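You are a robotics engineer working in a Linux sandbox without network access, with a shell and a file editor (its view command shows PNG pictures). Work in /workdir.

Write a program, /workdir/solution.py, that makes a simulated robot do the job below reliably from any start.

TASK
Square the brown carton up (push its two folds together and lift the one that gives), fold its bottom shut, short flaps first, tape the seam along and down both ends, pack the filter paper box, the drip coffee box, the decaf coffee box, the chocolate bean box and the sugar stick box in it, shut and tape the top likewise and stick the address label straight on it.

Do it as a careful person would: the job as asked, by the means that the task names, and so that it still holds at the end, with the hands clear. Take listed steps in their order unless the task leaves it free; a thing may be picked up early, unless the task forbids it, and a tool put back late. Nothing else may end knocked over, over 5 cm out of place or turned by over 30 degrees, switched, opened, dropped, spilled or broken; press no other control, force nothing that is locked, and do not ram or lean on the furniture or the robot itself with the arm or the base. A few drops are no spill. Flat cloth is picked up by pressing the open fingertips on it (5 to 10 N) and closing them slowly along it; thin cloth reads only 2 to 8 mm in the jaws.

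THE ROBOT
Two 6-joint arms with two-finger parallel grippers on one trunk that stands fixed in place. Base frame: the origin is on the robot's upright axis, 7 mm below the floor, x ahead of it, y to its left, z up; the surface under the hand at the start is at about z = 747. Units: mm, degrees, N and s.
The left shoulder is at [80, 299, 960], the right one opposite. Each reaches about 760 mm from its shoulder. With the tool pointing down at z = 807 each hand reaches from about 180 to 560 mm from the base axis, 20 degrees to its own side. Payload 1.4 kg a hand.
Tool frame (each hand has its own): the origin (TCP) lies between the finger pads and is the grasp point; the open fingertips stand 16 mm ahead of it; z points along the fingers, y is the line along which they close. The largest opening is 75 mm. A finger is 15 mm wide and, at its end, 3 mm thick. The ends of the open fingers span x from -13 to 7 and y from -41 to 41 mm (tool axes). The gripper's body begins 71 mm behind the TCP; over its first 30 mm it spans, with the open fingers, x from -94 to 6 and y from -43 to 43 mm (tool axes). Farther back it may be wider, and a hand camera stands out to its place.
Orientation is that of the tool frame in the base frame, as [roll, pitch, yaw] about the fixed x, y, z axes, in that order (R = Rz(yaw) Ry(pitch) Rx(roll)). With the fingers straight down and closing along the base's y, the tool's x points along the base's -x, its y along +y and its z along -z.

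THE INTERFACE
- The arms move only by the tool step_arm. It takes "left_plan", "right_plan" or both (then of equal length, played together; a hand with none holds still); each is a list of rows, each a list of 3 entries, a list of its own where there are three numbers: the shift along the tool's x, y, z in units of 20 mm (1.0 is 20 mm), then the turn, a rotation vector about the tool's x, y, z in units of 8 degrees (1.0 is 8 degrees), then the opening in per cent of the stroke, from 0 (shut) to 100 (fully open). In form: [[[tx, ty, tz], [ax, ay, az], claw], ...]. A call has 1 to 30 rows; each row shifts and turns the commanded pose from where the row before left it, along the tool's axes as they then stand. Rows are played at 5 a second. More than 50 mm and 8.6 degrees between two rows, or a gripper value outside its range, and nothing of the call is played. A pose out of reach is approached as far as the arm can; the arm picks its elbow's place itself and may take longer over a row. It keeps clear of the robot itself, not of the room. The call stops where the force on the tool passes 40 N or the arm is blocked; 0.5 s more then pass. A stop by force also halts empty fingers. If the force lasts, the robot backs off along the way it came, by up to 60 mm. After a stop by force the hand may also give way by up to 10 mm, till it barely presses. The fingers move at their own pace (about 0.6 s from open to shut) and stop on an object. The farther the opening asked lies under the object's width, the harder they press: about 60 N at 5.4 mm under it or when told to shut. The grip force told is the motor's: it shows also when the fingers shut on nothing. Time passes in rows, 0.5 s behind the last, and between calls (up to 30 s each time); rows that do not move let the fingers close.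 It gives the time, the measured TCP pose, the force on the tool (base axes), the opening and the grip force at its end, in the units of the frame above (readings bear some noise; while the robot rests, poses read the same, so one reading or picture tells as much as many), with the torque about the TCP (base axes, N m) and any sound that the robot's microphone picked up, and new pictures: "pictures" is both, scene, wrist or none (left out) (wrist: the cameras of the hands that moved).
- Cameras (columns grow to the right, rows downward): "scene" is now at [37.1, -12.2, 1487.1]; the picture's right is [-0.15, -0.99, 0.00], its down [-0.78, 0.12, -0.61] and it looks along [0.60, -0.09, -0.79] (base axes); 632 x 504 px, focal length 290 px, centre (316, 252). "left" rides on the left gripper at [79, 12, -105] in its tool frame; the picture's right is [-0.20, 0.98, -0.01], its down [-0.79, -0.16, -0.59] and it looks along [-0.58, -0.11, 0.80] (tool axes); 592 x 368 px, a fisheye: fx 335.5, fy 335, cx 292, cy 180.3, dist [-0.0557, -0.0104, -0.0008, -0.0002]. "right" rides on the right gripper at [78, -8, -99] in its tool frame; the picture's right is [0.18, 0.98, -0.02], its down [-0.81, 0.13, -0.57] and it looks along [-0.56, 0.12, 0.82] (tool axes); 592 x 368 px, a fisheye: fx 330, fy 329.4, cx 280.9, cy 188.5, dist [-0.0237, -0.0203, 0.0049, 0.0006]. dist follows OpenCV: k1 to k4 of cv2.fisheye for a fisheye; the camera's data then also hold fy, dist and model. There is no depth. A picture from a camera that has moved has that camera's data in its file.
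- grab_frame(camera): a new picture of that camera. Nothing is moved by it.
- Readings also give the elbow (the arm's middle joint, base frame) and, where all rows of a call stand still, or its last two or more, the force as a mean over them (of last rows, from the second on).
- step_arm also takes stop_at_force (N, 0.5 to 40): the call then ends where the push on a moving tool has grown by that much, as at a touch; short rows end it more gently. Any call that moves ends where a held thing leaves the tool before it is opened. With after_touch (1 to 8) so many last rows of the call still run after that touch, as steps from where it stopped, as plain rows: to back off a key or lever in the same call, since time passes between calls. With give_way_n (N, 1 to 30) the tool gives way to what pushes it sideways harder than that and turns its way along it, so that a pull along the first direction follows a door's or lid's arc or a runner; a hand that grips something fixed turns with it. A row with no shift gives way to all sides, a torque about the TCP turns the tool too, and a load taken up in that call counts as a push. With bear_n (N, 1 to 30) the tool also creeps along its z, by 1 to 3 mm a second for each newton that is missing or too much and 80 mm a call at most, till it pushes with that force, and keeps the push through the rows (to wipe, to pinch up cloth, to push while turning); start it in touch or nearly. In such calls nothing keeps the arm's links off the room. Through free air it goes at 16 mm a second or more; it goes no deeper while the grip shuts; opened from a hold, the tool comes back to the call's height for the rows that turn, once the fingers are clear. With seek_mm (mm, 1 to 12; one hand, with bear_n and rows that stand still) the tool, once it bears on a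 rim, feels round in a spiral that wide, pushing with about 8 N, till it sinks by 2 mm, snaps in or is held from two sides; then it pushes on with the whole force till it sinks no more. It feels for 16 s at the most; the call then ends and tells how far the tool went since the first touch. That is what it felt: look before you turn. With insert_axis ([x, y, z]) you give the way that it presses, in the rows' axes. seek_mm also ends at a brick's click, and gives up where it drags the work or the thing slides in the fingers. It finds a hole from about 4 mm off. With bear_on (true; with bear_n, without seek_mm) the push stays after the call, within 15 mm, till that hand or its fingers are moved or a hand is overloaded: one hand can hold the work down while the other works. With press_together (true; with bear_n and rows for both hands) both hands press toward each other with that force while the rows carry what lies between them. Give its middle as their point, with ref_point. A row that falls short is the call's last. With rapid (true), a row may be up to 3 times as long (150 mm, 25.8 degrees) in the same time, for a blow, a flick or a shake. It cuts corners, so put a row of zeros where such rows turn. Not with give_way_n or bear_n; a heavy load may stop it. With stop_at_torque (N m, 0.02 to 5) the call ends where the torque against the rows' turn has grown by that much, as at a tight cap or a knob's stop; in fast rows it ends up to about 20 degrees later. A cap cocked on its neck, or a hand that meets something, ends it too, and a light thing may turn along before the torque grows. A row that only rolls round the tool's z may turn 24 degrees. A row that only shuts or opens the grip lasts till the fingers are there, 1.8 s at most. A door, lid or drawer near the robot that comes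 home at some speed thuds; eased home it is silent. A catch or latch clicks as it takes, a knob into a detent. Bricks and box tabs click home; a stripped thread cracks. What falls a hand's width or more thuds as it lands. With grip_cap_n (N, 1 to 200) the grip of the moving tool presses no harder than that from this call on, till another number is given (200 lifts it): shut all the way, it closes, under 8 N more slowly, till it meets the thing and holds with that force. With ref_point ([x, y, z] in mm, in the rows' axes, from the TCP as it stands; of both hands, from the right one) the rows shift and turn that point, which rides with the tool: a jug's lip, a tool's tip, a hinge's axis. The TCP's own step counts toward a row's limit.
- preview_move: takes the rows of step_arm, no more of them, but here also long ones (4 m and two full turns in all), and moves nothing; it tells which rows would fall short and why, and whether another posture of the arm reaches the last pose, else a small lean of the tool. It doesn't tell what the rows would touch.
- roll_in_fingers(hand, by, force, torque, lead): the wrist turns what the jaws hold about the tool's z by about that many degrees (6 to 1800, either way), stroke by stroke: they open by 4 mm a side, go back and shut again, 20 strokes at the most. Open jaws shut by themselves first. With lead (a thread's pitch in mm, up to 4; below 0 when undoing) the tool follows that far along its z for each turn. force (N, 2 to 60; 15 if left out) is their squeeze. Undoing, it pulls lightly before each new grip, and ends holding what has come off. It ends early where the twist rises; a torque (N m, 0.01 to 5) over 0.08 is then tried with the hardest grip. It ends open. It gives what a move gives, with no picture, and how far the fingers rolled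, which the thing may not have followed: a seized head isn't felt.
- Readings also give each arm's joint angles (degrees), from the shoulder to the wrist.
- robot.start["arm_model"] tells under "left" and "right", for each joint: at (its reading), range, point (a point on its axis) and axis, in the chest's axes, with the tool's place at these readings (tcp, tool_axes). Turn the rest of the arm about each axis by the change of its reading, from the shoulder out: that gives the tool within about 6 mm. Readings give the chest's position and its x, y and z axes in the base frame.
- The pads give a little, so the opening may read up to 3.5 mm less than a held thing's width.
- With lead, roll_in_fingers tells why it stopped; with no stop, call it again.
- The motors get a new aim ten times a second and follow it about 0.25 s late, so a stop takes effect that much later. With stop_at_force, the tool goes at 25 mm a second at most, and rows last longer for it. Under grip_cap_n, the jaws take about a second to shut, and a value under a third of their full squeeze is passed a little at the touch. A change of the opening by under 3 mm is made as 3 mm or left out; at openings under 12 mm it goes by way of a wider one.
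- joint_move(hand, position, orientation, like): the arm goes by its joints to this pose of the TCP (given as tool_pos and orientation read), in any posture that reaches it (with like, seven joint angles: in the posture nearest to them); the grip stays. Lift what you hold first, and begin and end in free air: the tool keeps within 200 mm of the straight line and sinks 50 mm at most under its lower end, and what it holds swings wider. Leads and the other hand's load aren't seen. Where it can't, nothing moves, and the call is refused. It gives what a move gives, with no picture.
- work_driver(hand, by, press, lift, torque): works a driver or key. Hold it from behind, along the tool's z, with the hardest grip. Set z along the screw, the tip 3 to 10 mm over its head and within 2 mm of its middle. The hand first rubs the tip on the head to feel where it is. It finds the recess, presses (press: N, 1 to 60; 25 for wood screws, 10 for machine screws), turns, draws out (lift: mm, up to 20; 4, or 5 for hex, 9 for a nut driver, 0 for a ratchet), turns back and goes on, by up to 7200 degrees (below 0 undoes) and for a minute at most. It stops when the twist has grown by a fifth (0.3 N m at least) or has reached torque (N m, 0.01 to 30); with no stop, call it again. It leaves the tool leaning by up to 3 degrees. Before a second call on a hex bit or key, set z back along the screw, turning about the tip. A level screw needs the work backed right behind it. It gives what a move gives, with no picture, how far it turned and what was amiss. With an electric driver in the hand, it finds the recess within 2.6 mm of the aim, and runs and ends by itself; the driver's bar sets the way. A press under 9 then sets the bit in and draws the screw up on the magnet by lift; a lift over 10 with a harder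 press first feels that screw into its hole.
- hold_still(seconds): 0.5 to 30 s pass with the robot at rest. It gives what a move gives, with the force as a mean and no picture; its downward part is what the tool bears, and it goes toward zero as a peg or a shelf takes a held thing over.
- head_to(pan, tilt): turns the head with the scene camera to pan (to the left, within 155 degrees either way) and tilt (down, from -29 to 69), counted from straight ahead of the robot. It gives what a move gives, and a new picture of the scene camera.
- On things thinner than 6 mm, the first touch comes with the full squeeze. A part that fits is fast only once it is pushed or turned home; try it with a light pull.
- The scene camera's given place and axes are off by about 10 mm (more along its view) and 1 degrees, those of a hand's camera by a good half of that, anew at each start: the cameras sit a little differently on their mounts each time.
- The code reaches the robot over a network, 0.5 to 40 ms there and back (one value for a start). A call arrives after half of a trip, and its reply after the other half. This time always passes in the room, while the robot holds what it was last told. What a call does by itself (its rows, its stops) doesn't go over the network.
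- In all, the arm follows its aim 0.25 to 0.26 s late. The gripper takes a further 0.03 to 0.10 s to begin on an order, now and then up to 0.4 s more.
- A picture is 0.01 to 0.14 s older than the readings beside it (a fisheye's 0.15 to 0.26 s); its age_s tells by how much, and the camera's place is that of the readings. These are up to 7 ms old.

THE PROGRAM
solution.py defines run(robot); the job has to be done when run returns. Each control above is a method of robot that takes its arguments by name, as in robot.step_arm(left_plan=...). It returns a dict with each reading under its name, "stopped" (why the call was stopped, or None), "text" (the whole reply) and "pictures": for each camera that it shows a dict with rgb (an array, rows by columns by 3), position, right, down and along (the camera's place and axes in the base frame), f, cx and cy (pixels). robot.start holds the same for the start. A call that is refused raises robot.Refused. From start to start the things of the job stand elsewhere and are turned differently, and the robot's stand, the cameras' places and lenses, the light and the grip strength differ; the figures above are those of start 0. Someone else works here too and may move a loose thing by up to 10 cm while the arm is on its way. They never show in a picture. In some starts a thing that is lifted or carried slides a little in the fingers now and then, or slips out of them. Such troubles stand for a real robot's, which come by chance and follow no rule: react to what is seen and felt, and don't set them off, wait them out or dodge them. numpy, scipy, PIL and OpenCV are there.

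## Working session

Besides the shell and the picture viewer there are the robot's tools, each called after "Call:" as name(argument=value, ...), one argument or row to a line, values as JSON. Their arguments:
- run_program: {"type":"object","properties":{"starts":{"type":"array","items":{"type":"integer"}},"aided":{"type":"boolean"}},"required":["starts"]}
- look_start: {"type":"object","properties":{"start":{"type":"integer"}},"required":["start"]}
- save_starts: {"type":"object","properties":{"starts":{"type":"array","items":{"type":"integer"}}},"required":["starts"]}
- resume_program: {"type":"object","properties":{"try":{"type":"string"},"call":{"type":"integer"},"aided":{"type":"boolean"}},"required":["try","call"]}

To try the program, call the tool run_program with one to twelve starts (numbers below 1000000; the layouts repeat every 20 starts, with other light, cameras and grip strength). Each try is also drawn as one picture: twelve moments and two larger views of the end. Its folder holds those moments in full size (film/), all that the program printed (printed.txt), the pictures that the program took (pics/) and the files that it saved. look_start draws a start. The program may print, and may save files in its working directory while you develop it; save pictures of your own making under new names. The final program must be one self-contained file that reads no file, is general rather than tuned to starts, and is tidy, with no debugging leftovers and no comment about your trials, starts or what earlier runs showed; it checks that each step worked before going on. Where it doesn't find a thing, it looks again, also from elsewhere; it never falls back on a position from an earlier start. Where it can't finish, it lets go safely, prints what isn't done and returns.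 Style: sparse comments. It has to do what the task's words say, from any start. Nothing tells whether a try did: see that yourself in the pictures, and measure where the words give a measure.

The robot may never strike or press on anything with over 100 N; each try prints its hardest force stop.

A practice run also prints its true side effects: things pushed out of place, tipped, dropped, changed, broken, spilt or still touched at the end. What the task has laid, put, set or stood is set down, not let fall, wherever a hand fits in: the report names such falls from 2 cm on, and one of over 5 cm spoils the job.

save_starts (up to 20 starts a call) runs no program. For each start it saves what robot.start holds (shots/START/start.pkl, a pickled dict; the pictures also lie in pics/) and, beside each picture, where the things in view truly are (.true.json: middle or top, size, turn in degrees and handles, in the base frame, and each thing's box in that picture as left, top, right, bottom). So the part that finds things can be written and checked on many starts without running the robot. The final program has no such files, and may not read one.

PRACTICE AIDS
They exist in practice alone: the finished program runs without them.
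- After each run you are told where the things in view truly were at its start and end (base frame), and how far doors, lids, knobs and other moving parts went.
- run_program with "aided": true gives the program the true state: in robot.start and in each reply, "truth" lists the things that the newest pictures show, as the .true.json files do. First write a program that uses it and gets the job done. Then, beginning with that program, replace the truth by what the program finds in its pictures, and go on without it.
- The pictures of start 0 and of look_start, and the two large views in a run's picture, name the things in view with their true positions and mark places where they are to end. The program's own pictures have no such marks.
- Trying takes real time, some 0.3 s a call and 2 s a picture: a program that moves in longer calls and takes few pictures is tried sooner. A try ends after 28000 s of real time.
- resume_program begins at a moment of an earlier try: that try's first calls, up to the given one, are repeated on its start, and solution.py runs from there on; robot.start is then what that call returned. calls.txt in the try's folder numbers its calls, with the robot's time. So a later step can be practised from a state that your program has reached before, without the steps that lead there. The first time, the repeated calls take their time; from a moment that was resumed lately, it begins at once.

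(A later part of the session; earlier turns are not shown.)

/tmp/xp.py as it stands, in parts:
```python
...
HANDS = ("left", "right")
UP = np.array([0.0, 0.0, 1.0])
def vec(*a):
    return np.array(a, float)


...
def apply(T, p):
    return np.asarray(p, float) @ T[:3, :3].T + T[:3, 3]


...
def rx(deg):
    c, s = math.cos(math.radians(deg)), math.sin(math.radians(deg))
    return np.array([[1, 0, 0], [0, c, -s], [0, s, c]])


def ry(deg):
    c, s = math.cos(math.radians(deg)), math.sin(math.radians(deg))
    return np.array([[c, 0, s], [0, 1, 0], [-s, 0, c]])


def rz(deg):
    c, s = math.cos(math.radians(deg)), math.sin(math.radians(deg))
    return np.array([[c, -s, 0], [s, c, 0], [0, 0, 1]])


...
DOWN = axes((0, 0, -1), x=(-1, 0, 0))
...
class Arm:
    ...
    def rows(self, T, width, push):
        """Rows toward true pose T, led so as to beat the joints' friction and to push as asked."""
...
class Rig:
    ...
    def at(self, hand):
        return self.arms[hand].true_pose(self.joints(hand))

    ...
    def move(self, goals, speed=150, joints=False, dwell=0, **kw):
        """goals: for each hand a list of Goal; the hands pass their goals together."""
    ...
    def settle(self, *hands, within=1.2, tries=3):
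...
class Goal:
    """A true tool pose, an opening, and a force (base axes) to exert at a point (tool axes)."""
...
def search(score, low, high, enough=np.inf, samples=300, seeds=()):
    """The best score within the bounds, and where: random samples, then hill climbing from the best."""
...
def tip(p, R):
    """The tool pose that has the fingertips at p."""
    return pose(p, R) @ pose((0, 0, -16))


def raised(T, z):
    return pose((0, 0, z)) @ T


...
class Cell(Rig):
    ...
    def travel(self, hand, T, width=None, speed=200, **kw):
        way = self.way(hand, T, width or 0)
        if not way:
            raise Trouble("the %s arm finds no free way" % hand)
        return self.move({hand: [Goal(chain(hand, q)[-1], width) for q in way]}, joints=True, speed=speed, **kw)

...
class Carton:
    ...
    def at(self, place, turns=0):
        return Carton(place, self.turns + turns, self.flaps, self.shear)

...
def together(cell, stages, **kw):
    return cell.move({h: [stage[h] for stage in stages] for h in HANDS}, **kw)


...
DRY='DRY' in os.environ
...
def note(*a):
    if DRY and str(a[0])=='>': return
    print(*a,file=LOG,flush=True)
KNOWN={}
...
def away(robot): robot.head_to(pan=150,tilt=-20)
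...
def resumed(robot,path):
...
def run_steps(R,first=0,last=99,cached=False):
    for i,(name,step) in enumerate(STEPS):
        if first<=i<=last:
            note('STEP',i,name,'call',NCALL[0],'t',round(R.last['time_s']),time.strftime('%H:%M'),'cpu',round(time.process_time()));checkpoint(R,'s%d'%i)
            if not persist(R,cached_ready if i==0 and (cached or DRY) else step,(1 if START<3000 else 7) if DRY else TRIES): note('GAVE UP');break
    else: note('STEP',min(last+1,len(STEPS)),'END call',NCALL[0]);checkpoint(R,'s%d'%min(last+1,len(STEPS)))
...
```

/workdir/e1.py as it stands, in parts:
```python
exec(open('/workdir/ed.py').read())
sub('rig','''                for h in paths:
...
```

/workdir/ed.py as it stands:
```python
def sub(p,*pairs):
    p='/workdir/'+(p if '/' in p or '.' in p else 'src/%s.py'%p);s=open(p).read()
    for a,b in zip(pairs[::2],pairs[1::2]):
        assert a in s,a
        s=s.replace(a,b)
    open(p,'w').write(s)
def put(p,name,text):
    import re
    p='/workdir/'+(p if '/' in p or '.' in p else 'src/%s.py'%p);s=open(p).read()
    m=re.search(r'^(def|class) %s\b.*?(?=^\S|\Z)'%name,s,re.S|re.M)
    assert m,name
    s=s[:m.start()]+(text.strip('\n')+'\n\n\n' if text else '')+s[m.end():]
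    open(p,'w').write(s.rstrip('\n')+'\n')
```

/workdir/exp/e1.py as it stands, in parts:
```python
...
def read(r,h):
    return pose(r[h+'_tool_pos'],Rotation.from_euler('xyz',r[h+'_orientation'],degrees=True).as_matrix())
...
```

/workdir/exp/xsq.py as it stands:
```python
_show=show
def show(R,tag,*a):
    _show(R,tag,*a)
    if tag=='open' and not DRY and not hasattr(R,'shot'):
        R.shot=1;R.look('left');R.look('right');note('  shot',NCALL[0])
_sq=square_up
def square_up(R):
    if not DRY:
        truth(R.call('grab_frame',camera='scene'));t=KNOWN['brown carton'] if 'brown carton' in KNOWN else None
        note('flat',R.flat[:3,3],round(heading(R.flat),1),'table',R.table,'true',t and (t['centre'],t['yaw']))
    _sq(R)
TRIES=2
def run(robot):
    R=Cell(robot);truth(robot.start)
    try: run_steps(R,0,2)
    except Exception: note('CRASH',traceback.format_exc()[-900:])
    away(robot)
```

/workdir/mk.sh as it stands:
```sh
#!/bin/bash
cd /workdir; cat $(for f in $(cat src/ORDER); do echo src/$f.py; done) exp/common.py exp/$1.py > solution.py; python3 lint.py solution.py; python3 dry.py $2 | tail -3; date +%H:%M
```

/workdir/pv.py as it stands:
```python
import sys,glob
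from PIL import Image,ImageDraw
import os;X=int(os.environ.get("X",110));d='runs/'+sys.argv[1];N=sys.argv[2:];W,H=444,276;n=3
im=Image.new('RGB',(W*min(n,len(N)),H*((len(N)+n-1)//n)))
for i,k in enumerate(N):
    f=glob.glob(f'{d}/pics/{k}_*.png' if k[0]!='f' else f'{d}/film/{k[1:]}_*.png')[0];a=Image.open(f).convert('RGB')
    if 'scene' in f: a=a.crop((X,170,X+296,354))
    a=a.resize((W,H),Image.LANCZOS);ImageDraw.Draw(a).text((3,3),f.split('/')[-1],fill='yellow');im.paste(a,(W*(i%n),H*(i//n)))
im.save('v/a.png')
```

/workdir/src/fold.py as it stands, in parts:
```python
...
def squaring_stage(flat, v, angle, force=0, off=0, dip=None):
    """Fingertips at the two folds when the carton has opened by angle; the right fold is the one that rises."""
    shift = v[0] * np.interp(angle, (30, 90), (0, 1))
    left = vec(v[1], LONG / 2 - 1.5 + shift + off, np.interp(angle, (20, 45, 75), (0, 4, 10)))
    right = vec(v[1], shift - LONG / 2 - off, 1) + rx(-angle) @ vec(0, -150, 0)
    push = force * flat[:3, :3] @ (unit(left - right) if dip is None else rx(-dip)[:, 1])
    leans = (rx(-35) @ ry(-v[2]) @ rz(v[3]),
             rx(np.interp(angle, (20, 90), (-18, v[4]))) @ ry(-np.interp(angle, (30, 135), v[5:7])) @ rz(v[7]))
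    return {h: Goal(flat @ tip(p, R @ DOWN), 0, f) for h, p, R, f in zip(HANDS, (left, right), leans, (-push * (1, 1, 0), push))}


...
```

```bash
cd /workdir && cut -c1-200 runs/123_start924/log.txt; cat src/calib.py
```

```text
STEP 0 look the table over call 0 t 0 10:46 cpu 0
calibration [-10.4   4.9  18.6   0.   -0.2   0.   -2.9  -0.5   3.2  -0.2   0.9   0.3  -0.    0.1   0.1   0.4  -0.3   2.2   1.2   1.9   0.2   0.    0.   -1.    3.4   5.2   0.2  -0.2  -0.8  -0.2   0.6  
  -0.5   0.6   1.2  -1.5   0.5   0.   -0.4] miss 0.2670369685197326 tips [ 0.  -0.8 -0.5 -0.2  0.1 -0.4  0.6 -0.4  0.4] 480
sheet [708.5  74.6  -4.5] 1.0
STEP 1 make room call 55 t 72 10:47 cpu 10
shift decaf coffee box left 0 12 [ 0. -0. -1.  2.] [452. 479.  -6.]
  hover [ 2. -0.] -1 1.0
    decaf [ 6. -0. -3.] 0 tilt 1 
    decaf [ 3.  3. -1.] 0 tilt 0 
shift sugar stick box left 0 12 [-2. 48. -0.  0.] [512. 557. -35.]
  hover [5. 1.] -2 0.31
TROUBLE the sugar stick box is not where it was make_room:2896 clear_boxes:2531 <genexpr>:2531 shift_box:2426
  close sugar 0.93
    err 85 [3. 1.] 0 30.0 tilt 0
    err 89 [ 0. -1.] 0 30.0 tilt 0
  close sugar 0.91
    err 90 [2. 1.] 1 30.0 tilt 0
    err 94 [ 0. -1.] 0 30.0 tilt 0
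shift sugar stick box left 0 12 [-15.  47.  -0.   1.] [527. 560.   3.]
  hover [ 7. -0.] 0 0.68
    sugar [ 1.  0. -0.] 0 tilt 1 
    sugar [ 1.  0. -1.] 0 tilt 0 
shift drip coffee box left 0 12 [-0. 35. -1. -1.] [345. 428. 108.]
  hover [2. 1.] 3 0.99
    drip  [ 4. -1. -2.] 0 tilt 2 
    drip  [ 6. -1. -1.] 1 tilt 0 
left []
dragged t=217 l[382 208 769] e[-11 -5 -3] F[-2 -2 7] o40 r[434 -4 771] e[-11 -5 -1] F[-4 -3 6] o40  bw=178 
left []
STEP 2 square the carton call 140 t 227 10:50 cpu 51
left []
flat [393.7 170.6 744. ] 11.7 table 743.9924001690981 true ([342.0, 140.0, 744.0], -76.0)
square 14 [-83.  -0.  10. -23. -35.  15.  41.  -0.]
floor {'left': np.float64(1.8855291124888254), 'right': np.float64(1.0554671879560829)}
open t=252 l[365 287 761] e[-1 -1 3] F[-2 12 0] o0 r[438 -80 781] e[-3 2 -6] F[2 -11 0] o0  bw=178 
  shot 157
open t=253 l[366 284 762] e[0 -4 4] F[-6 26 0] o0 r[438 -74 783] e[-4 7 -4] F[5 -25 0] o0  C[396 174 751] y-79 t3 bw=178 
open t=256 l[367 287 762] e[0 -1 1] F[-2 14 0] o0 r[435 -69 835] e[-3 -6 -1] F[2 -17 3] o0  C[397 176 767] y-80 t12 bw=178 
open t=258 l[368 284 763] e[2 -5 4] F[-6 27 1] o0 r[431 -71 783] e[-10 10 -4] F[4 -28 2] o0  C[396 174 751] y-80 t3 bw=178 
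open t=261 l[368 288 762] e[1 -1 2] F[-2 16 1] o0 r[436 -69 834] e[-2 -5 -2] F[1 -17 3] o0  C[397 176 766] y-80 t11 bw=178 
  !call 166 stopped in row 10 (right hand): the arm was blocked (hand on something outside); the comma
TROUBLE stopped in row 10 (right hand): the arm was blocked (hand on something outside); the commanded pose is now the measured one square_carton:2907 square_up:3172 square_up:1717 span_after:1711
left []
flat [393.8 166.5 744. ] 10.2 table 743.9924001690981 true ([395.0, 171.0, 744.0], -81.0)
square 14 [-77.  -0.  10. -17. -35.  15.  42.  -0.]
floor {'left': np.float64(1.5483936410770411), 'right': np.float64(1.038815880316747)}
open t=299 l[372 282 763] e[3 -3 5] F[-1 10 2] o0 r[432 -85 782] e[-3 2 -5] F[2 -10 1] o0  C[395 168 750] y-81 t3 bw=178 
open t=301 l[358 204 810] e[-12 -81 52] F[0 0 0] o0 r[413 80 810] e[-22 166 23] F[0 -1 0] o0  C[392 199 744] y-81 t0 bw=178 
open t=304 l[361 231 788] e[-9 -54 28] F[0 0 0] o0 r[421 27 832] e[-11 96 -4] F[-1 -1 0] o0  C[392 199 744] y-81 t0 bw=178 
over t=328 r[388 97 840] e[-9 8 -20] F[-1 -2 0] o0  C[392 199 744] y-81 t0 bw=178 
carton@206 0 [363. 118.] 10 off [-39.  35.] -1 shear -90 [0. 0.] err [-29. -78.] 1 tilt 0
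TROUBLE the carton does not stay open square_carton:2910
GAVE UP


SURVEY = [(-6, 10, 98, 74, 62, -47), (3, -15, 111, 70, 89, -76), (10, 38, 70, 80, 88, -90), (38, 30, 84, 60, 115, -40),
          (30, 4, 125, 23, 68, -38), (29, 24, 98, 36, 112, 16), (43, 42, 57, 72, 101, 66), (44, 32, 82, 47, 98, 94),
          (18, 10, 92, 66, 66, 60), (13, -5, 108, 68, 105, 73), (12, -4, 130, 24, 95, 2)]
PARK = (-50, -5, 105, 72, 90, 0)
FINGERTIPS = np.array([[4.6, -39.1, 16], [4.6, 39.3, 16]])


def find_fingertips(views, mount):
    """Pixels of the two open fingertips: what stays the same in all of a hand's pictures."""
    stack = np.sort([cv2.GaussianBlur(v.rgb, (0, 0), 0.6) for v in views], 0).astype(np.float32)
    change = (stack[-4:].mean(0) - stack[:4].mean(0)).sum(2)
    change = cv2.resize(change, None, fx=4, fy=4, interpolation=cv2.INTER_CUBIC)
    eye = copy.copy(views[0])
    eye.T = mount
    found = []
    for point in FINGERTIPS:
        end, root = (eye.project([point, point + (0, 0, -30)]) + 0.5) * 4 - 0.5
        way = unit(end - root)
        x0, y0 = np.maximum(end - 240, 0).astype(int)
        patch = change[y0:y0 + 480, x0:x0 + 480]
        grid = np.dstack(np.indices(patch.shape)[::-1]) + (x0, y0)
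        near = np.linalg.norm(grid - root, axis=2) < 120
        still = np.percentile(patch[near], 5)
        beyond = np.median(patch[np.linalg.norm(grid - end - 140 * way, axis=2) < 85])
        labels = cv2.connectedComponents(opened(patch < still + 0.22 * (beyond - still), 7))[1]
        inside = labels[near & (labels > 0)]
        if not len(inside):
            return None
        finger = grid[labels == np.bincount(inside).argmax()]
        rough = finger[finger @ way > (finger @ way).max() - 8].mean(0)
        if np.linalg.norm(rough - end) > 160:
            return None
        line = rough + np.outer(np.arange(-12, 28), way)
        end = line[2 + np.convolve(change[tuple(line.round().astype(int).T[::-1])], (1, 1, 0, -1, -1), "valid").argmax()]
        found.append((end + 0.5) / 4 - 0.5)
    return np.array(found)


def feature_tracks(views):
    sift = cv2.SIFT_create(1500, contrastThreshold=0.015)
    masks = {"scene": None}
    for h in HANDS:
        stack = np.array([cv2.GaussianBlur(v.rgb, (0, 0), 2) for v in views if v.camera == h], np.float32)
        change = stack.std(0).max(2)
        masks[h] = cv2.erode((change > 0.4 * np.median(change)).astype(np.uint8), np.ones((9, 9), np.uint8))
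    found = []
    for v in views:
        points, marks = sift.detectAndCompute(cv2.cvtColor(v.rgb, cv2.COLOR_RGB2GRAY), masks[v.camera])
        rays = v.rays(np.array([p.pt for p in points]) - 0.25) @ v.T[:3, :3]
        found.append((rays, np.sqrt(marks / marks.sum(1, keepdims=True))))
    parent = {}

    def root(a):
        while parent.setdefault(a, a) != a:
            a = parent[a]
        return a

    for i, (rays_i, marks_i) in enumerate(found):
        for j, (rays_j, marks_j) in enumerate(found[:i]):
            likeness = marks_i @ marks_j.T
            b = likeness.argmax(1)
            best = np.partition(likeness, -2, axis=1)[:, -2:]
            a = np.flatnonzero((likeness.argmax(0)[b] == np.arange(len(b))) & (1 - best[:, 1] < 0.6 * (1 - best[:, 0])))
            if len(a) < 10:
                continue
            p, q = rays_i[a], rays_j[b[a]]
            fits = cv2.findEssentialMat(p[:, :2] / p[:, 2:], q[:, :2] / q[:, 2:], np.eye(3), cv2.RANSAC, 0.995, 0.003, 200)[1]
            if fits is not None and np.count_nonzero(fits) >= 10:
                for k in a[fits[:, 0] > 0]:
                    parent[root((i, k))] = root((j, b[k]))
    groups = {}
    for key in list(parent):
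        groups.setdefault(root(key), []).append(key)
    groups = [g for g in groups.values() if len(g) >= 3 and len({v for v, _ in g}) == len(g)]
    if len(groups) < 40:
        raise Trouble("the cameras see too little to be calibrated")
    seen = [(k, v, found[v][0][i]) for k, g in enumerate(groups) for v, i in g]
    return [np.array(column) for column in zip(*seen)]


def summed(index, values, n):
    out = np.zeros((n,) + values.shape[1:])
    np.add.at(out, index, values)
    return out


def bundle_adjust(tracks, poses, extra, spread):
    """Parameters x of poses(x) that make the tracked rays meet; extra(x) adds residuals."""
    k, v, ray = tracks
    x = np.zeros(len(spread))
    nv, n = len(poses(x)), k.max() + 1
    slack = np.zeros((nv, 6))
    prior = np.r_[spread, np.tile([0.4, 0.4, 0.4, 0.08, 0.08, 0.08], nv)] ** 2
    across = np.cross([0, 1, 0], ray)
    across /= np.linalg.norm(across, axis=1, keepdims=True)
    basis = 320 * np.stack([across, np.cross(ray, across)], 1)

    def cameras(x):
        return np.array([pose(T[:3, 3] + a[:3], rotv(a[3:]) @ T[:3, :3]) for T, a in zip(poses(x), slack)])

    T = cameras(x)
    d, o = np.einsum("nij,nj->ni", T[v, :3, :3], ray), T[v, :3, 3]
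    M = np.eye(3) - d[:, :, None] * d[:, None, :]
    X = np.linalg.solve(summed(k, M + 1e-4 * np.eye(3), n),
                        summed(k, np.einsum("nij,nj->ni", M, o) + 1e-4 * (o + 600 * d), n)[..., None])[..., 0]
    for step, scale in enumerate((40, 30, 30, 20, 15, 10, 8, 6, 4, 3, 2, 2, 1.5, 1, 1, 0.7, 0.7, 0.7, 0.7, 0.7)):
        T, more = cameras(x), extra(x)
        if step % 5 == 0:
            G, E = np.zeros((6 * nv, len(x))), np.zeros((len(more), len(prior)))
            for i, small in enumerate(1e-3 * np.diag(spread)):
                S = cameras(x + small)
                G[:, i] = np.c_[S[:, :3, 3] - T[:, :3, 3], logr(S[:, :3, :3] @ T[:, :3, :3].mT)].ravel() / small[i]
                E[:, i] = (extra(x + small) - more) / small[i]
            G = np.c_[G, np.eye(6 * nv)]
        far = np.linalg.norm(X[k] - T[v, :3, 3], axis=1)
        d = (X[k] - T[v, :3, 3]) / far[:, None]
        B = basis @ T[v, :3, :3].mT
        r = np.einsum("nij,nj->ni", B, d)
        miss = np.linalg.norm(r, axis=1)
        w = (np.einsum("nij,nj,ni->n", T[v, :3, :3], ray, d) > 0) / (1 + (miss / scale) ** 2) / max(0.5, scale / 2) ** 2
        JX = B @ (np.eye(3) - d[:, :, None] * d[:, None, :]) / far[:, None, None]
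        JC = np.concatenate([-JX, np.radians(np.cross(B, d[:, None, :]))], 2)
        wX, wC = w[:, None, None] * JX.mT, w[:, None, None] * JC.mT
        A = np.linalg.inv(summed(k, wX @ JX, n) + np.eye(3) / 200 ** 2)
        gX = summed(k, wX @ r[..., None], n)
        W = np.zeros((n, nv, 6, 3))
        W[k, v] = wC @ JX
        W = W.reshape(n, 6 * nv, 3)
        H = block_diag(*summed(v, wC @ JC, nv)) - np.hstack(W @ A) @ np.hstack(W).T
        g = summed(v, wC @ r[..., None], nv).ravel() - (W @ A @ gX).sum(0).ravel()
        wE = E.T / (1 + (more / (3 * scale)) ** 2)
        change = -np.linalg.solve(G.T @ H @ G + wE @ E + np.diag(1 / prior),
                                  G.T @ g + wE @ more + np.r_[x, slack.ravel()] / prior)
        x += change[:len(x)]
        slack += change[len(x):].reshape(nv, 6)
        X -= (A @ (gX + W.mT @ (G @ change)[:, None]))[..., 0]
    return x, cameras(x), X[np.bincount(k, miss < 1, n) >= 4], np.median(miss)


def fit_calibration(rig, views):
    mounts = {h: rig.arms[h].mount for h in HANDS}
    own = {h: [v for v in views if v.camera == h] for h in HANDS}
    tips = {h: find_fingertips(own[h], mounts[h]) for h in HANDS}
    part = {"left": slice(6, 23), "right": slice(23, 40)}
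    bent = [v.camera != "scene" and v.q + droop(v.camera, v.q) - BACKLASH * v.heading for v in views]

    def footing(h, x):
        return pose(foot(h)) @ nudge(np.r_[x[part[h]][12:], 0] + (0, 0, 0, 0, -0.6, 0)) @ pose(-foot(h))

    def camera(h, q, x):
        return footing(h, x) @ chain(h, q + x[part[h]][6:12])[-1] @ mounts[h] @ nudge(x[part[h]])

    def poses(x):
        return [v.given @ nudge(x) if v.camera == "scene" else camera(v.camera, q, x) for v, q in zip(views, bent)]

    def fingertips(x):
        out = [np.zeros(1)]
        for h in HANDS:
            if tips[h] is not None:
                eye = copy.copy(own[h][0])
                eye.T = mounts[h] @ nudge(x[part[h]])
                out.append((eye.project(FINGERTIPS) - tips[h]).ravel())
        return np.concatenate(out)

    spread = np.array([6, 6, 10, 0.7, 0.7, 0.7] + [4, 4, 7, 0.7, 0.7, 0.7, 0.4, 0.4, 0.4, 2, 2, 2, 10, 4, 3, 0.3, 0.4] * 2)
    x, cameras, points, miss = bundle_adjust(feature_tracks(views), poses, fingertips, spread)
    if miss > 1.0:
        raise Trouble("the cameras' pictures do not agree")
    for h in HANDS:
        rig.arms[h].mount = mounts[h] @ nudge(x[part[h]])
        FOOTING[h], ZERO[h] = footing(h, x), x[part[h]][6:12]
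        rig.arms[h].sent = FOOTING[h] @ rig.arms[h].sent
    for v, T in zip(views, cameras):
        v.T = T
    rig.head = inv(views[-1].given) @ views[-1].T
    note("calibration", x, "miss", miss, "tips", fingertips(x), len(points))
    return points


def survey(rig):
    """Pictures from many postures, for calibrating the joints' zeros and the cameras' mounts."""
    for h in HANDS:
        rig.go(h, chain(h, vec(*PARK))[-1], STROKE, joints=True, speed=200)
    views = [rig.look(gaze=(25, 45)), rig.look(gaze=(-25, 45)), rig.look()]
    for h in HANDS:
        for q in SURVEY:
            rig.go(h, chain(h, vec(*q))[-1], joints=True, speed=200, dwell=2)
            views.insert(0, rig.look(h))
        rig.go(h, chain(h, vec(*PARK))[-1], joints=True, speed=200)
    return views
```

```bash
cd /workdir; python3 - <<'EOF'
import glob,re,collections
C=collections.Counter();rows=[]
for f in sorted(glob.glob('/workdir/runs/*/log.txt')):
    n=int(f.split('/')[-2][:3])
    if n<55: continue
    L=open(f).read().split('\n')
    i=[k for k,l in enumerate(L) if l.startswith('square ')]
    if not i: continue
    k=i[0]+1;o=[]
    while k<len(L) and not L[k].startswith(('over','TROUBLE','STEP')):
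        if L[k].startswith('open'): o.append(L[k])
        k+=1
    C[len(o),len(i)]+=1
    if len(o)>3 or len(i)>1: rows.append((f.split('/')[-2],len(o),len(i),L[k][:70] if k<len(L) else ''))
print(C)
for r in rows: print(r)
EOF
```

```text
Counter({(3, 1): 134, (1, 1): 8, (5, 2): 2, (0, 2): 2, (1, 3): 1, (3, 2): 1, (0, 3): 1, (1, 2): 1})
('074_start4', 1, 3, 'TROUBLE stopped in row 6 (right hand): the arm was blocked; the comman')
('075_start4', 3, 2, 'TROUBLE stopped in row 20 (left hand): the force on the tool passed it')
('079_start16', 5, 2, 'TROUBLE stopped in row 10 (right hand): the arm was blocked (hand on s')
('080_start19', 0, 2, 'TROUBLE stopped in row 4 (left hand): the force on the tool passed its')
('097_start830', 0, 3, 'TROUBLE stopped in row 4 (left hand): the force on the tool passed its')
('097_start831', 1, 2, 'TROUBLE stopped in row 6 (left hand): the force on the tool passed its')
('112_start874', 0, 2, 'TROUBLE stopped in row 4 (left hand): the force on the tool passed its')
('123_start924', 5, 2, 'TROUBLE stopped in row 10 (right hand): the arm was blocked (hand on s')
```

```bash
cd /workdir && python3 - <<'EOF'
import glob,re,collections
import numpy as np
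rows=[]
for f in sorted(glob.glob('/workdir/runs/*/log.txt')):
    n=int(f.split('/')[-2][:3])
    if n<76: continue
    L=open(f).read().split('\n')
    for i in [k for k,l in enumerate(L) if l.startswith('square ')]:
        k=i+1;o=[]
        while k<len(L) and not L[k].startswith(('over','TROUBLE','STEP')):
            if L[k].startswith('open'): o.append(L[k])
            k+=1
        if len(o)<2: continue
        s=f.split('/')[-2][:13].replace('_start',' ')
        for l in o[:2]:
            e=re.findall(r'e\[(.*?)\] F\[(.*?)\]',l);bw=re.search(r'bw=(\d+)',l)
            s+=' | lz %s F%s/%s rz %s F%s/%s bw %s'%(e[0][0].split()[2],*e[0][1].split()[1:],e[1][0].split()[2],*e[1][1].split()[1:],bw and bw.group(1))
        rows.append(s)
print(len(rows))
z=collections.Counter((r.split('|')[1].split()[1]) for r in rows);print('left z at 12N',z)
z=collections.Counter((r.split('|')[2].split()[1]) for r in rows);print('left z at 27N',z)
z=collections.Counter((r.split('|')[2].split()[-1]) for r in rows);print('bw at 27N',z)
z=collections.Counter((r.split('|')[1].split()[-1]) for r in rows);print('bw at 12N',z)
for r in rows[-14:]: print(r)
for r in rows:
    if r.split()[-1] in('178','177','176') or int(r.split('|')[1].split()[1])>=3: print('*',r)
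EOF
grep -A14 "^square" runs/079_start16/log.txt | cut -c1-170 | head -24; python3 pv.py 123_start924 $(ls runs/123_start924/pics | grep -E "15[0-9]_(left|right).png|16[0-9]_(left|right).png" | cut -c1-3)
```

```text
132
left z at 12N Counter({'2': 77, '1': 49, '3': 4, '0': 1, '5': 1})
left z at 27N Counter({'3': 76, '2': 46, '4': 7, '1': 1, '5': 1, '52': 1})
bw at 27N Counter({'168': 42, '167': 32, '169': 21, '170': 13, '166': 11, '171': 4, '178': 3, '174': 2, '173': 2, '172': 1, '165': 1})
bw at 12N Counter({'178': 132})
097 829 | lz 2 F14/3 rz -4 F-12/-1 bw 178 | lz 3 F24/-1 rz -4 F-24/2 bw 170
097 830 | lz 2 F12/2 rz -3 F-12/0 bw 178 | lz 3 F25/0 rz 3 F-24/3 bw 167
097 831 | lz 2 F12/2 rz -3 F-12/0 bw 178 | lz 3 F25/1 rz 1 F-24/3 bw 168
097 832 | lz 2 F11/2 rz -3 F-12/0 bw 178 | lz 3 F24/0 rz 0 F-25/3 bw 168
097 834 | lz 1 F10/-1 rz -3 F-12/-1 bw 178 | lz 2 F24/0 rz -1 F-25/1 bw 170
107 802 | lz 2 F11/2 rz -3 F-11/0 bw 178 | lz 3 F23/-1 rz 0 F-23/3 bw 169
107 819 | lz 2 F12/-1 rz -3 F-12/-1 bw 178 | lz 3 F24/0 rz 1 F-23/3 bw 167
108 819 | lz 2 F13/3 rz -4 F-11/-1 bw 178 | lz 3 F25/2 rz 2 F-24/3 bw 167
112 874 | lz 1 F14/1 rz -2 F-12/0 bw 178 | lz 3 F23/0 rz 3 F-23/2 bw 168
112 885 | lz 2 F12/1 rz -1 F-12/0 bw 178 | lz 3 F24/-2 rz 3 F-23/4 bw 167
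116 894 | lz 1 F11/1 rz -2 F-11/0 bw 178 | lz 2 F24/-1 rz 6 F-26/5 bw 166
116 896 | lz 1 F13/3 rz -4 F-13/0 bw 178 | lz 2 F25/0 rz 0 F-26/3 bw 168
123 924 | lz 3 F12/0 rz -6 F-11/0 bw 178 | lz 4 F26/0 rz -4 F-25/0 bw 178
123 924 | lz 5 F10/2 rz -5 F-10/1 bw 178 | lz 52 F0/0 rz 23 F-1/0 bw 178
* 079 16 | lz 1 F11/0 rz -4 F-12/-1 bw 178 | lz 2 F26/2 rz -3 F-25/1 bw 178
* 084 311 | lz 3 F12/0 rz -3 F-12/0 bw 178 | lz 4 F24/-1 rz -1 F-23/3 bw 169
* 084 333 | lz 3 F12/1 rz -13 F-12/-1 bw 178 | lz 4 F24/-1 rz -12 F-25/2 bw 172
* 085 356 | lz 3 F12/1 rz -13 F-12/-1 bw 178 | lz 4 F26/-1 rz -13 F-27/2 bw 173
* 123 924 | lz 3 F12/0 rz -6 F-11/0 bw 178 | lz 4 F26/0 rz -4 F-25/0 bw 178
* 123 924 | lz 5 F10/2 rz -5 F-10/1 bw 178 | lz 52 F0/0 rz 23 F-1/0 bw 178
square 14 [-44.  -0.  10.   0. -35.  15.  38.  -0.]
open t=300 l[377 236 752] e[-3 -1 1] F[-3 11 0] o0 r[451 -132 775] e[0 1 -4] F[4 -12 -1] o0  bw=178 
open t=302 l[378 234 753] e[-2 -4 2] F[-6 26 2] o0 r[451 -126 776] e[0 7 -3] F[5 -25 1] o0  bw=178 
open t=305 l[378 236 752] e[-2 -1 -1] F[-3 13 -1] o0 r[449 -121 827] e[2 -6 -1] F[4 -15 2] o0  bw=178 
open t=307 l[378 234 754] e[-2 -4 2] F[-8 28 2] o0 r[450 -122 777] e[-1 11 -3] F[7 -28 3] o0  bw=178 
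open t=310 l[377 236 752] e[-2 -1 -1] F[-3 14 1] o0 r[453 -121 825] e[5 -6 -3] F[3 -16 2] o0  bw=178 
  !call 173 stopped in row 10 (right hand): the arm was blocked (hand on something outside); the comma
TROUBLE stopped in row 10 (right hand): the arm was blocked (hand on something outside); the commanded pose is now the measured one square_carton:2463 square_up:1561 span
left []
dragged t=339 l[404 153 764] e[0 -1 -1] F[0 -3 7] o40 r[433 -61 764] e[-4 0 -1] F[-1 -2 8] o40  bw=178 
left []
square 14 [-57.  -0.  13.  -1. -35.  15.  37.   0.]
open t=367 l[389 236 752] e[-1 0 1] F[0 13 -1] o0 r[439 -137 777] e[0 2 -3] F[1 -14 0] o0  bw=178 
open t=369 l[389 234 754] e[-1 -3 2] F[-3 25 0] o0 r[441 -128 782] e[2 10 2] F[3 -26 4] o0  bw=168 
open t=371 l[389 235 753] e[-1 -1 0] F[-1 12 0] o0 r[441 -110 833] e[5 10 4] F[2 -12 5] o0  bw=146 
over t=396 r[402 62 845] e[-5 1 -9] F[0 -2 2] o0  bw=45 
carton@218 0 [418.  80.] 2 off [ 3. 20.] -5 shear -1 [ 0. -0.] err [  2. -43.] -7 tilt 0
STEP 3 turn its bottom up call 220 t 408 10:54 cpu 78
carton@221 0 [418.  82.] 3 off [1. 2.] 0 shear 0 [-0. -0.] err [  3. -41.] -6 tilt 0
  fist left 19 [20.  6. 99.]
  fist right 18 [  20.    9. -137.]
moved t=431 l[433 238 918] e[0 -3 4] F[-2 4 1] o0 r[475 -10 915] e[-1 2 0] F[-1 -4 2] o0  C[381  81 886] y-85 t100 bw=68 
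>let go t=434 l[433 263 902] e[1 -1 2] F[0 0 0] o0 r[476 -34 898] e[-1 1 -3] F[0 1 0] o0  C[382  97 864] y-83 t90 bw=82 
carton@236 1 [456. 111.] 6 off [-4. -4.] 1 shear -8 [1. 0.] err [-2.  8.] -1 tilt 90Traceback (most recent call last):
    fh = fp.fileno()
         ^^^^^^^^^
AttributeError: '_idat' object has no attribute 'fileno'

During handling of the above exception, another exception occurred:

Traceback (most recent call last):
  File "/workdir/pv.py", line 9, in <module>
    im.save('v/a.png')
    ~~~~~~~^^^^^^^^^^^
ValueError: cannot write empty image
```

View /workdir/v/a.png

```bash
cd /workdir && python3 - <<'EOF'
exec(open('/workdir/ed.py').read())
sub('fold','''    return {h: Goal(flat @ tip(p, R @ DOWN), 0, f) for h, p, R, f in zip(HANDS, (left, right), leans, (-push * (1, 1, 0), push))}
''','''    bearing = -push * (1, 1, 0) - np.interp(angle, (15, 30), (3, 0)) * UP
    return {h: Goal(flat @ tip(p, R @ DOWN), 0, f) for h, p, R, f in zip(HANDS, (left, right), leans, (bearing, push))}
''')
s=open('exp/xsq.py').read()
s=s[:s.index('def run')]+'''def run(robot):
    R,_=resumed(robot,'/workdir/runs/123_start924/ck_s2.pkl')
    try: run_steps(R,2,2)
    except Exception: note('CRASH',traceback.format_exc()[-900:])
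    away(robot)
'''
open('exp/xsq2.py','w').write(s.replace('TRIES=2','TRIES=1'))
EOF
./mk.sh xsq2
```

```text
STEP 3 END call 159
STEP 3 END call 159
dry ok
10:57
```

Call:
resume_program(
  try="123_start924",
  call=140,
  aided=true,
)

```text
start 924: the program ran to its end; ended at 277 s after 35 calls; force stops 0; side effects: none; picture: runs/124_start924/film.png
truly, at the start (base frame, mm): brown carton middle [342.0, 140.0, 744.0], turned -76.0 degrees; filter paper box middle [582.0, 485.0, 757.0], turned -145.0 degrees; brown carton inside top [298.0, 130.0, 821.0], turned -76.0 degrees; drip coffee box middle [590.0, 333.0, 763.0], turned 47.0 degrees; decaf coffee box middle [332.0, 370.0, 763.0], turned 13.0 degrees; chocolate bean box middle [457.0, 396.0, 760.0], turned -18.0 degrees; sugar stick box middle [462.0, 328.0, 758.0], turned 176.0 degrees; address label middle [307.0, -377.0, 818.0], turned -80.0 degrees; brown carton back bottom flap middle [291.0, -27.0, 754.0], turned to 0.0 degrees (shut 90.0, open 0.0); brown carton back wall middle [378.0, -5.0, 754.0], turned to 178.0 degrees (shut 90.0, open 0.0); brown carton front bottom flap middle [255.0, 119.0, 744.0], turned to 0.0 degrees (shut 90.0, open 0.0); brown carton left bottom flap middle [251.0, 154.0, 751.0], turned to 0.0 degrees (shut 90.0, open 0.0); brown carton left wall middle [333.0, 174.0, 751.0], turned to 2.0 degrees (shut 90.0, open 0.0); brown carton back top flap middle [464.0, 16.0, 754.0], turned to 0.0 degrees (shut 90.0, open 0.0); brown carton front top flap middle [428.0, 162.0, 744.0], turned to 0.0 degrees (shut 90.0, open 0.0); brown carton left top flap middle [416.0, 195.0, 751.0], turned to 0.0 degrees (shut 90.0, open 0.0)
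truly, at the end (base frame, mm): brown carton middle [393.0, 173.0, 744.0], turned -81.0 degrees; filter paper box middle [582.0, 485.0, 757.0], turned -145.0 degrees; brown carton inside top [349.0, 166.0, 821.0], turned -81.0 degrees; drip coffee box middle [344.0, 434.0, 763.0], turned 109.0 degrees; decaf coffee box middle [455.0, 482.0, 763.0], turned -6.0 degrees; chocolate bean box middle [457.0, 396.0, 760.0], turned -18.0 degrees; sugar stick box middle [528.0, 560.0, 758.0], turned -177.0 degrees; address label middle [307.0, -377.0, 818.0], turned -80.0 degrees; label feeder middle [339.0, -372.0, 780.0], turned -80.0 degrees; roast sample tin middle [418.0, -685.0, 774.0], turned -89.0 degrees; brown carton left bottom flap middle [303.0, 194.0, 751.0], turned to 0.1 degrees (shut 90.0, open 0.0); brown carton left wall middle [387.0, 208.0, 751.0], turned to 2.0 degrees (shut 90.0, open 0.0); brown carton front bottom flap middle [305.0, 159.0, 744.0], turned to 0.0 degrees (shut 90.0, open 0.0); brown carton left top flap middle [471.0, 221.0, 751.0], turned to 0.1 degrees (shut 90.0, open 0.0)
truly, parts that move: brown carton back bottom flap turns from 90 (shut) to 0 (open) degrees: 0 at the start, 0 to 0.1 on the way, 0.1 at the end; brown carton back wall turns from 90 (shut) to 0 (open) degrees: 178 at the start, 177.9 to 178 on the way, 178 at the end; brown carton front bottom flap turns from 90 (shut) to 0 (open) degrees: 0 at the start, 0 to 0 on the way, 0 at the end; brown carton left bottom flap turns from 90 (shut) to 0 (open) degrees: 0 at the start, 0 to 0.1 on the way, 0.1 at the end; brown carton left wall turns from 90 (shut) to 0 (open) degrees: 2 at the start, 2 to 2.1 on the way, 2 at the end; brown carton back top flap turns from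 90 (shut) to 0 (open) degrees: 0 at the start, 0 to 0.1 on the way, 0.1 at the end; brown carton front top flap turns from 90 (shut) to 0 (open) degrees: 0 at the start, 0 to 0 on the way, -0 at the end; brown carton left top flap turns from 90 (shut) to 0 (open) degrees: 0 at the start, 0 to 0.1 on the way, 0.1 at the end
Trouble: stopped in row 10 (right hand): the arm was blocked (hand on something outside); the commanded pose is now the measured one.
```

```bash
cd /workdir && d=$(ls -d runs/124*); cut -c1-200 $d/log.txt; ls $d/pics | grep -E "(left|right).png"
```

```text
STEP 2 square the carton call 140 t 227 11:00 cpu 0
left []
flat [394.2 170.9 744. ] 11.1 table 743.9924001690981 true ([395.0, 176.0, 744.0], -79.0)
square 14 [-82.  -0.   9. -22. -35.  15.  42.  -0.]
floor {'left': np.float64(2.0146318393062757), 'right': np.float64(0.8669011179605377)}
open t=249 l[368 291 760] e[0 2 1] F[-1 11 3] o0 r[436 -78 779] e[-4 3 -7] F[2 -11 -1] o0  C[395 176 750] y-79 t3 bw=178 
  shot 157
open t=251 l[369 287 761] e[1 -2 2] F[-4 25 2] o0 r[436 -72 782] e[-4 9 -4] F[5 -24 1] o0  C[395 176 751] y-79 t3 bw=178 
open t=253 l[369 290 761] e[1 1 1] F[-3 15 0] o0 r[430 -69 832] e[-6 -5 -4] F[0 -17 3] o0  C[394 178 766] y-80 t11 bw=178 
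open t=256 l[370 287 762] e[2 -3 3] F[-4 28 5] o0 r[425 -71 782] e[-14 11 -4] F[4 -28 2] o0  C[393 176 751] y-81 t3 bw=178 
open t=258 l[370 290 761] e[2 1 1] F[-2 15 1] o0 r[432 -68 834] e[-4 -5 -2] F[1 -16 2] o0  C[395 178 766] y-80 t11 bw=178 
  !call 166 stopped in row 10 (right hand): the arm was blocked (hand on something outside); the comma
TROUBLE stopped in row 10 (right hand): the arm was blocked (hand on something outside); the commanded pose is now the measured one square_carton:2908 square_up:3173 square_up:1718 span_after:1712
GAVE UP
183_left.png
184_right.png
```

```bash
cd /workdir && python3 pv.py 124_start924 183 184
```

```text
(no output)
```

View /workdir/v/a.png

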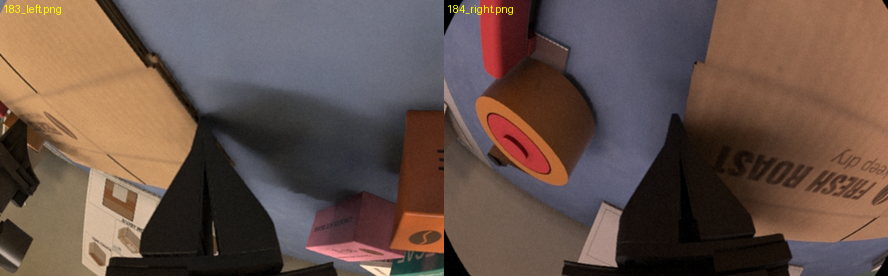

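```bash
cd /workdir && grep -n "^BOARD\|^LONG\|def tip" -A2 src/*.py | head; python3 - <<'EOF'
import glob,re,collections
rows=[]
for f in sorted(glob.glob('/workdir/runs/*/log.txt')):
    n=int(f.split('/')[-2][:3])
    if n<76: continue
    L=open(f).read().split('\n')
    for i in [k for k,l in enumerate(L) if l.startswith('square ')]:
        k=i+1;o=[]
        while k<len(L) and not L[k].startswith(('over','TROUBLE','STEP')):
            if L[k].startswith('open'): o.append(L[k])
            k+=1
        if len(o)<2: continue
        v=[float(x) for x in re.search(r'\[(.*)\]',L[i]).group(1).split()]
        rows.append((v[3],v[2],v[1],v[7],re.search(r'bw=(\d+)',o[1]).group(1),re.findall(r'e\[(.*?)\]',o[0])[0].split()[2],f.split('/')[-2]))
print(sum(abs(r[0])<4 for r in rows),len(rows))
for r in sorted(rows):
    if abs(r[0])>=4 or int(r[4])>171: print(r)
EOF
cat > exp/xsq3.py <<'EOF'
exec(open('/workdir/exp/var.txt').read())
def run(robot):
    R,_=resumed(robot,'/workdir/runs/123_start924/ck_s2.pkl');cell=R
    flat=cell.flat;v=vec(-82,0,PITCH,SPIN,-35,15,42,0)
    def st(*a,**k):
        g=squaring_stage(flat,v,*a,**k);P=apply(g['left'].T,(0,0,16))
        g['left']=Goal(tip(P,flat[:3,:3]@rx(-LEAN)@ry(-PITCH)@rz(SPIN)@DOWN),0,g['left'].push[:3]*(1,1,PRESS/3));return g
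    try:
        start=st(0,off=13)
        for h in HANDS: cell.travel(h,raised(start[h].T,50),0)
        cell.settle(*HANDS)
        cell.move({h:[g.T,Goal(g.T,push=-3*UP)] for h,g in start.items()},speed=60,dwell=2)
        floor={h:cell.at(h)[2,3]-start[h].T[2,3]+(h=='right') for h in HANDS};note(LEAN,PITCH,SPIN,PRESS,floor)
        def stage(*a):
            g=st(*a)
            for h in HANDS: g[h].T=raised(g[h].T,floor[h])
            return g
        together(cell,[stage(*a) for a in ((0,0),(0,7),(10,9),(10,12))],speed=35,dwell=2)
        for f in (15,18,21,24,27,29,31):
            together(cell,[stage(10,f)],speed=35,dwell=2);show(cell,'open%d'%f)
            if not DRY and KNOWN['brown carton back wall']['now']<174: break
    except Exception: note('CRASH',traceback.format_exc()[-300:])
    away(robot)
EOF
echo "LEAN,PITCH,SPIN,PRESS=35,10,0,3" > exp/var.txt; ./mk.sh xsq3
```

```text
src/plan.py:159:def tip(p, R):
src/plan.py-160-    """The tool pose that has the fingertips at p."""
src/plan.py-161-    return pose(p, R) @ pose((0, 0, -16))
--
src/things.py:3:LONG, WIDE, HIGH, FLAP, BOARD = 227.0, 157.0, 101.0, 76.0, 3.5
src/things.py-4-
src/things.py-5-
125 133
(-23.0, 10.0, -0.0, -0.0, '178', '3', '123_start924')
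(-22.0, 9.0, -0.0, -0.0, '178', '1', '124_start924')
(-17.0, 10.0, -0.0, -0.0, '178', '5', '123_start924')
(-6.0, 10.0, -0.0, 0.0, '165', '2', '085_start347')
(-6.0, 10.0, -0.0, -0.0, '170', '1', '096_start817')
(-4.0, 10.0, 0.0, -0.0, '168', '2', '084_start317')
(-0.0, 9.0, 0.0, 0.0, '173', '1', '081_start263')
(-0.0, 9.0, 0.0, 0.0, '173', '3', '085_start356')
(0.0, 10.0, -0.0, 0.0, '174', '1', '078_start8')
(-0.0, 10.0, 0.0, -0.0, '174', '2', '085_start316')
(0.0, 10.0, -0.0, -0.0, '178', '1', '079_start16')
(-0.0, 11.0, -0.0, -0.0, '172', '3', '084_start333')
(4.0, 10.0, -0.0, -0.0, '170', '2', '085_start317')
(9.0, 9.0, -0.0, 0.0, '168', '1', '079_start10')
UNDEFINED PITCH run
UNDEFINED SPIN run
UNDEFINED LEAN run
UNDEFINED PITCH run
UNDEFINED SPIN run
UNDEFINED PRESS run
UNDEFINED LEAN st
UNDEFINED PITCH st
UNDEFINED SPIN st
UNDEFINED PRESS st
35 10 0 3 {'left': np.float64(-0.008265785028243045), 'right': np.float64(0.973976850326153)}
35 10 0 3 {'left': np.float64(-0.008265785028243045), 'right
dry ok
11:03
```

Call:
resume_program(
  try="123_start924",
  call=140,
  aided=true,
)

```text
start 924: the program ran to its end; ended at 246 s after 13 calls; force stops 0; side effects: mo carton is still touched; mo carton back is still touched; picture: runs/125_start924/film.png
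truly, at the start (base frame, mm): brown carton middle [342.0, 140.0, 744.0], turned -76.0 degrees; filter paper box middle [582.0, 485.0, 757.0], turned -145.0 degrees; brown carton inside top [298.0, 130.0, 821.0], turned -76.0 degrees; drip coffee box middle [590.0, 333.0, 763.0], turned 47.0 degrees; decaf coffee box middle [332.0, 370.0, 763.0], turned 13.0 degrees; chocolate bean box middle [457.0, 396.0, 760.0], turned -18.0 degrees; sugar stick box middle [462.0, 328.0, 758.0], turned 176.0 degrees; address label middle [307.0, -377.0, 818.0], turned -80.0 degrees; brown carton back bottom flap middle [291.0, -27.0, 754.0], turned to 0.0 degrees (shut 90.0, open 0.0); brown carton back wall middle [378.0, -5.0, 754.0], turned to 178.0 degrees (shut 90.0, open 0.0); brown carton front bottom flap middle [255.0, 119.0, 744.0], turned to 0.0 degrees (shut 90.0, open 0.0); brown carton left bottom flap middle [251.0, 154.0, 751.0], turned to 0.0 degrees (shut 90.0, open 0.0); brown carton left wall middle [333.0, 174.0, 751.0], turned to 2.0 degrees (shut 90.0, open 0.0); brown carton back top flap middle [464.0, 16.0, 754.0], turned to 0.0 degrees (shut 90.0, open 0.0); brown carton front top flap middle [428.0, 162.0, 744.0], turned to 0.0 degrees (shut 90.0, open 0.0); brown carton left top flap middle [416.0, 195.0, 751.0], turned to 0.0 degrees (shut 90.0, open 0.0)
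truly, at the end (base frame, mm): brown carton middle [396.0, 178.0, 744.0], turned -79.0 degrees; filter paper box middle [582.0, 485.0, 757.0], turned -145.0 degrees; drip coffee box middle [344.0, 434.0, 763.0], turned 109.0 degrees; decaf coffee box middle [455.0, 482.0, 763.0], turned -6.0 degrees; chocolate bean box middle [457.0, 396.0, 760.0], turned -18.0 degrees; sugar stick box middle [528.0, 560.0, 758.0], turned -177.0 degrees; brown carton left wall middle [389.0, 214.0, 763.0], turned to 11.6 degrees (shut 90.0, open 0.0); brown carton right bottom flap middle [349.0, -19.0, 760.0], turned to -0.0 degrees (shut 90.0, open 0.0); brown carton back wall middle [425.0, 34.0, 779.0], turned to 168.4 degrees (shut 90.0, open 0.0); brown carton left bottom flap middle [305.0, 197.0, 763.0], turned to 0.0 degrees (shut 90.0, open 0.0); brown carton left top flap middle [472.0, 231.0, 764.0], turned to -0.0 degrees (shut 90.0, open 0.0); red tape gun middle [467.0, -201.0, 772.0], turned -11.0 degrees; brown carton back bottom flap middle [338.0, 16.0, 779.0], turned to 0.0 degrees (shut 90.0, open 0.0); brown carton front bottom flap middle [309.0, 160.0, 744.0], turned to 0.0 degrees (shut 90.0, open 0.0); brown carton back top flap middle [512.0, 51.0, 779.0], turned to -0.0 degrees (shut 90.0, open 0.0); brown carton front top flap middle [483.0, 195.0, 745.0], turned to 0.0 degrees (shut 90.0, open 0.0)
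truly, parts that move: brown carton back bottom flap turns from 90 (shut) to 0 (open) degrees: 0 at the start, 0 to 0 on the way, 0 at the end; brown carton back wall turns from 90 (shut) to 0 (open) degrees: 178 at the start, 168.4 to 178 on the way, 168.4 at the end; brown carton front bottom flap turns from 90 (shut) to 0 (open) degrees: 0 at the start, 0 to 0 on the way, 0 at the end; brown carton left bottom flap turns from 90 (shut) to 0 (open) degrees: 0 at the start, 0 to 0 on the way, 0 at the end; brown carton left wall turns from 90 (shut) to 0 (open) degrees: 2 at the start, 2 to 11.7 on the way, 11.6 at the end; brown carton back top flap turns from 90 (shut) to 0 (open) degrees: 0 at the start, 0 to 0 on the way, -0 at the end; brown carton front top flap turns from 90 (shut) to 0 (open) degrees: 0 at the start, 0 to 0 on the way, 0 at the end; brown carton left top flap turns from 90 (shut) to 0 (open) degrees: 0 at the start, 0 to 0 on the way, -0 at the end
```

```bash
cd /workdir && d=$(ls -d runs/1* | tail -1); cut -c1-200 $d/log.txt; echo "LEAN,PITCH,SPIN,PRESS=24,3,0,3" > exp/var.txt; echo "#b" >> solution.py
```

```text
35 10 0 3 {'left': np.float64(0.8308312330461831), 'right': np.float64(0.8114084288987442)}
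open15 t=241 l[363 290 759] e[-4 1 2] F[-3 13 2] o0 r[440 -74 785] e[-1 7 -2] F[4 -14 0] o0  C[396 178 752] y-79 t4 bw=178 
open18 t=242 l[364 290 759] e[-3 0 2] F[-4 17 3] o0 r[441 -72 785] e[-1 8 -1] F[6 -16 0] o0  C[396 178 752] y-79 t4 bw=178 
open21 t=243 l[363 289 760] e[-4 -1 2] F[-4 18 1] o0 r[440 -70 786] e[-1 10 -1] F[5 -18 1] o0  C[396 178 744] y-79 t0 bw=168 
```

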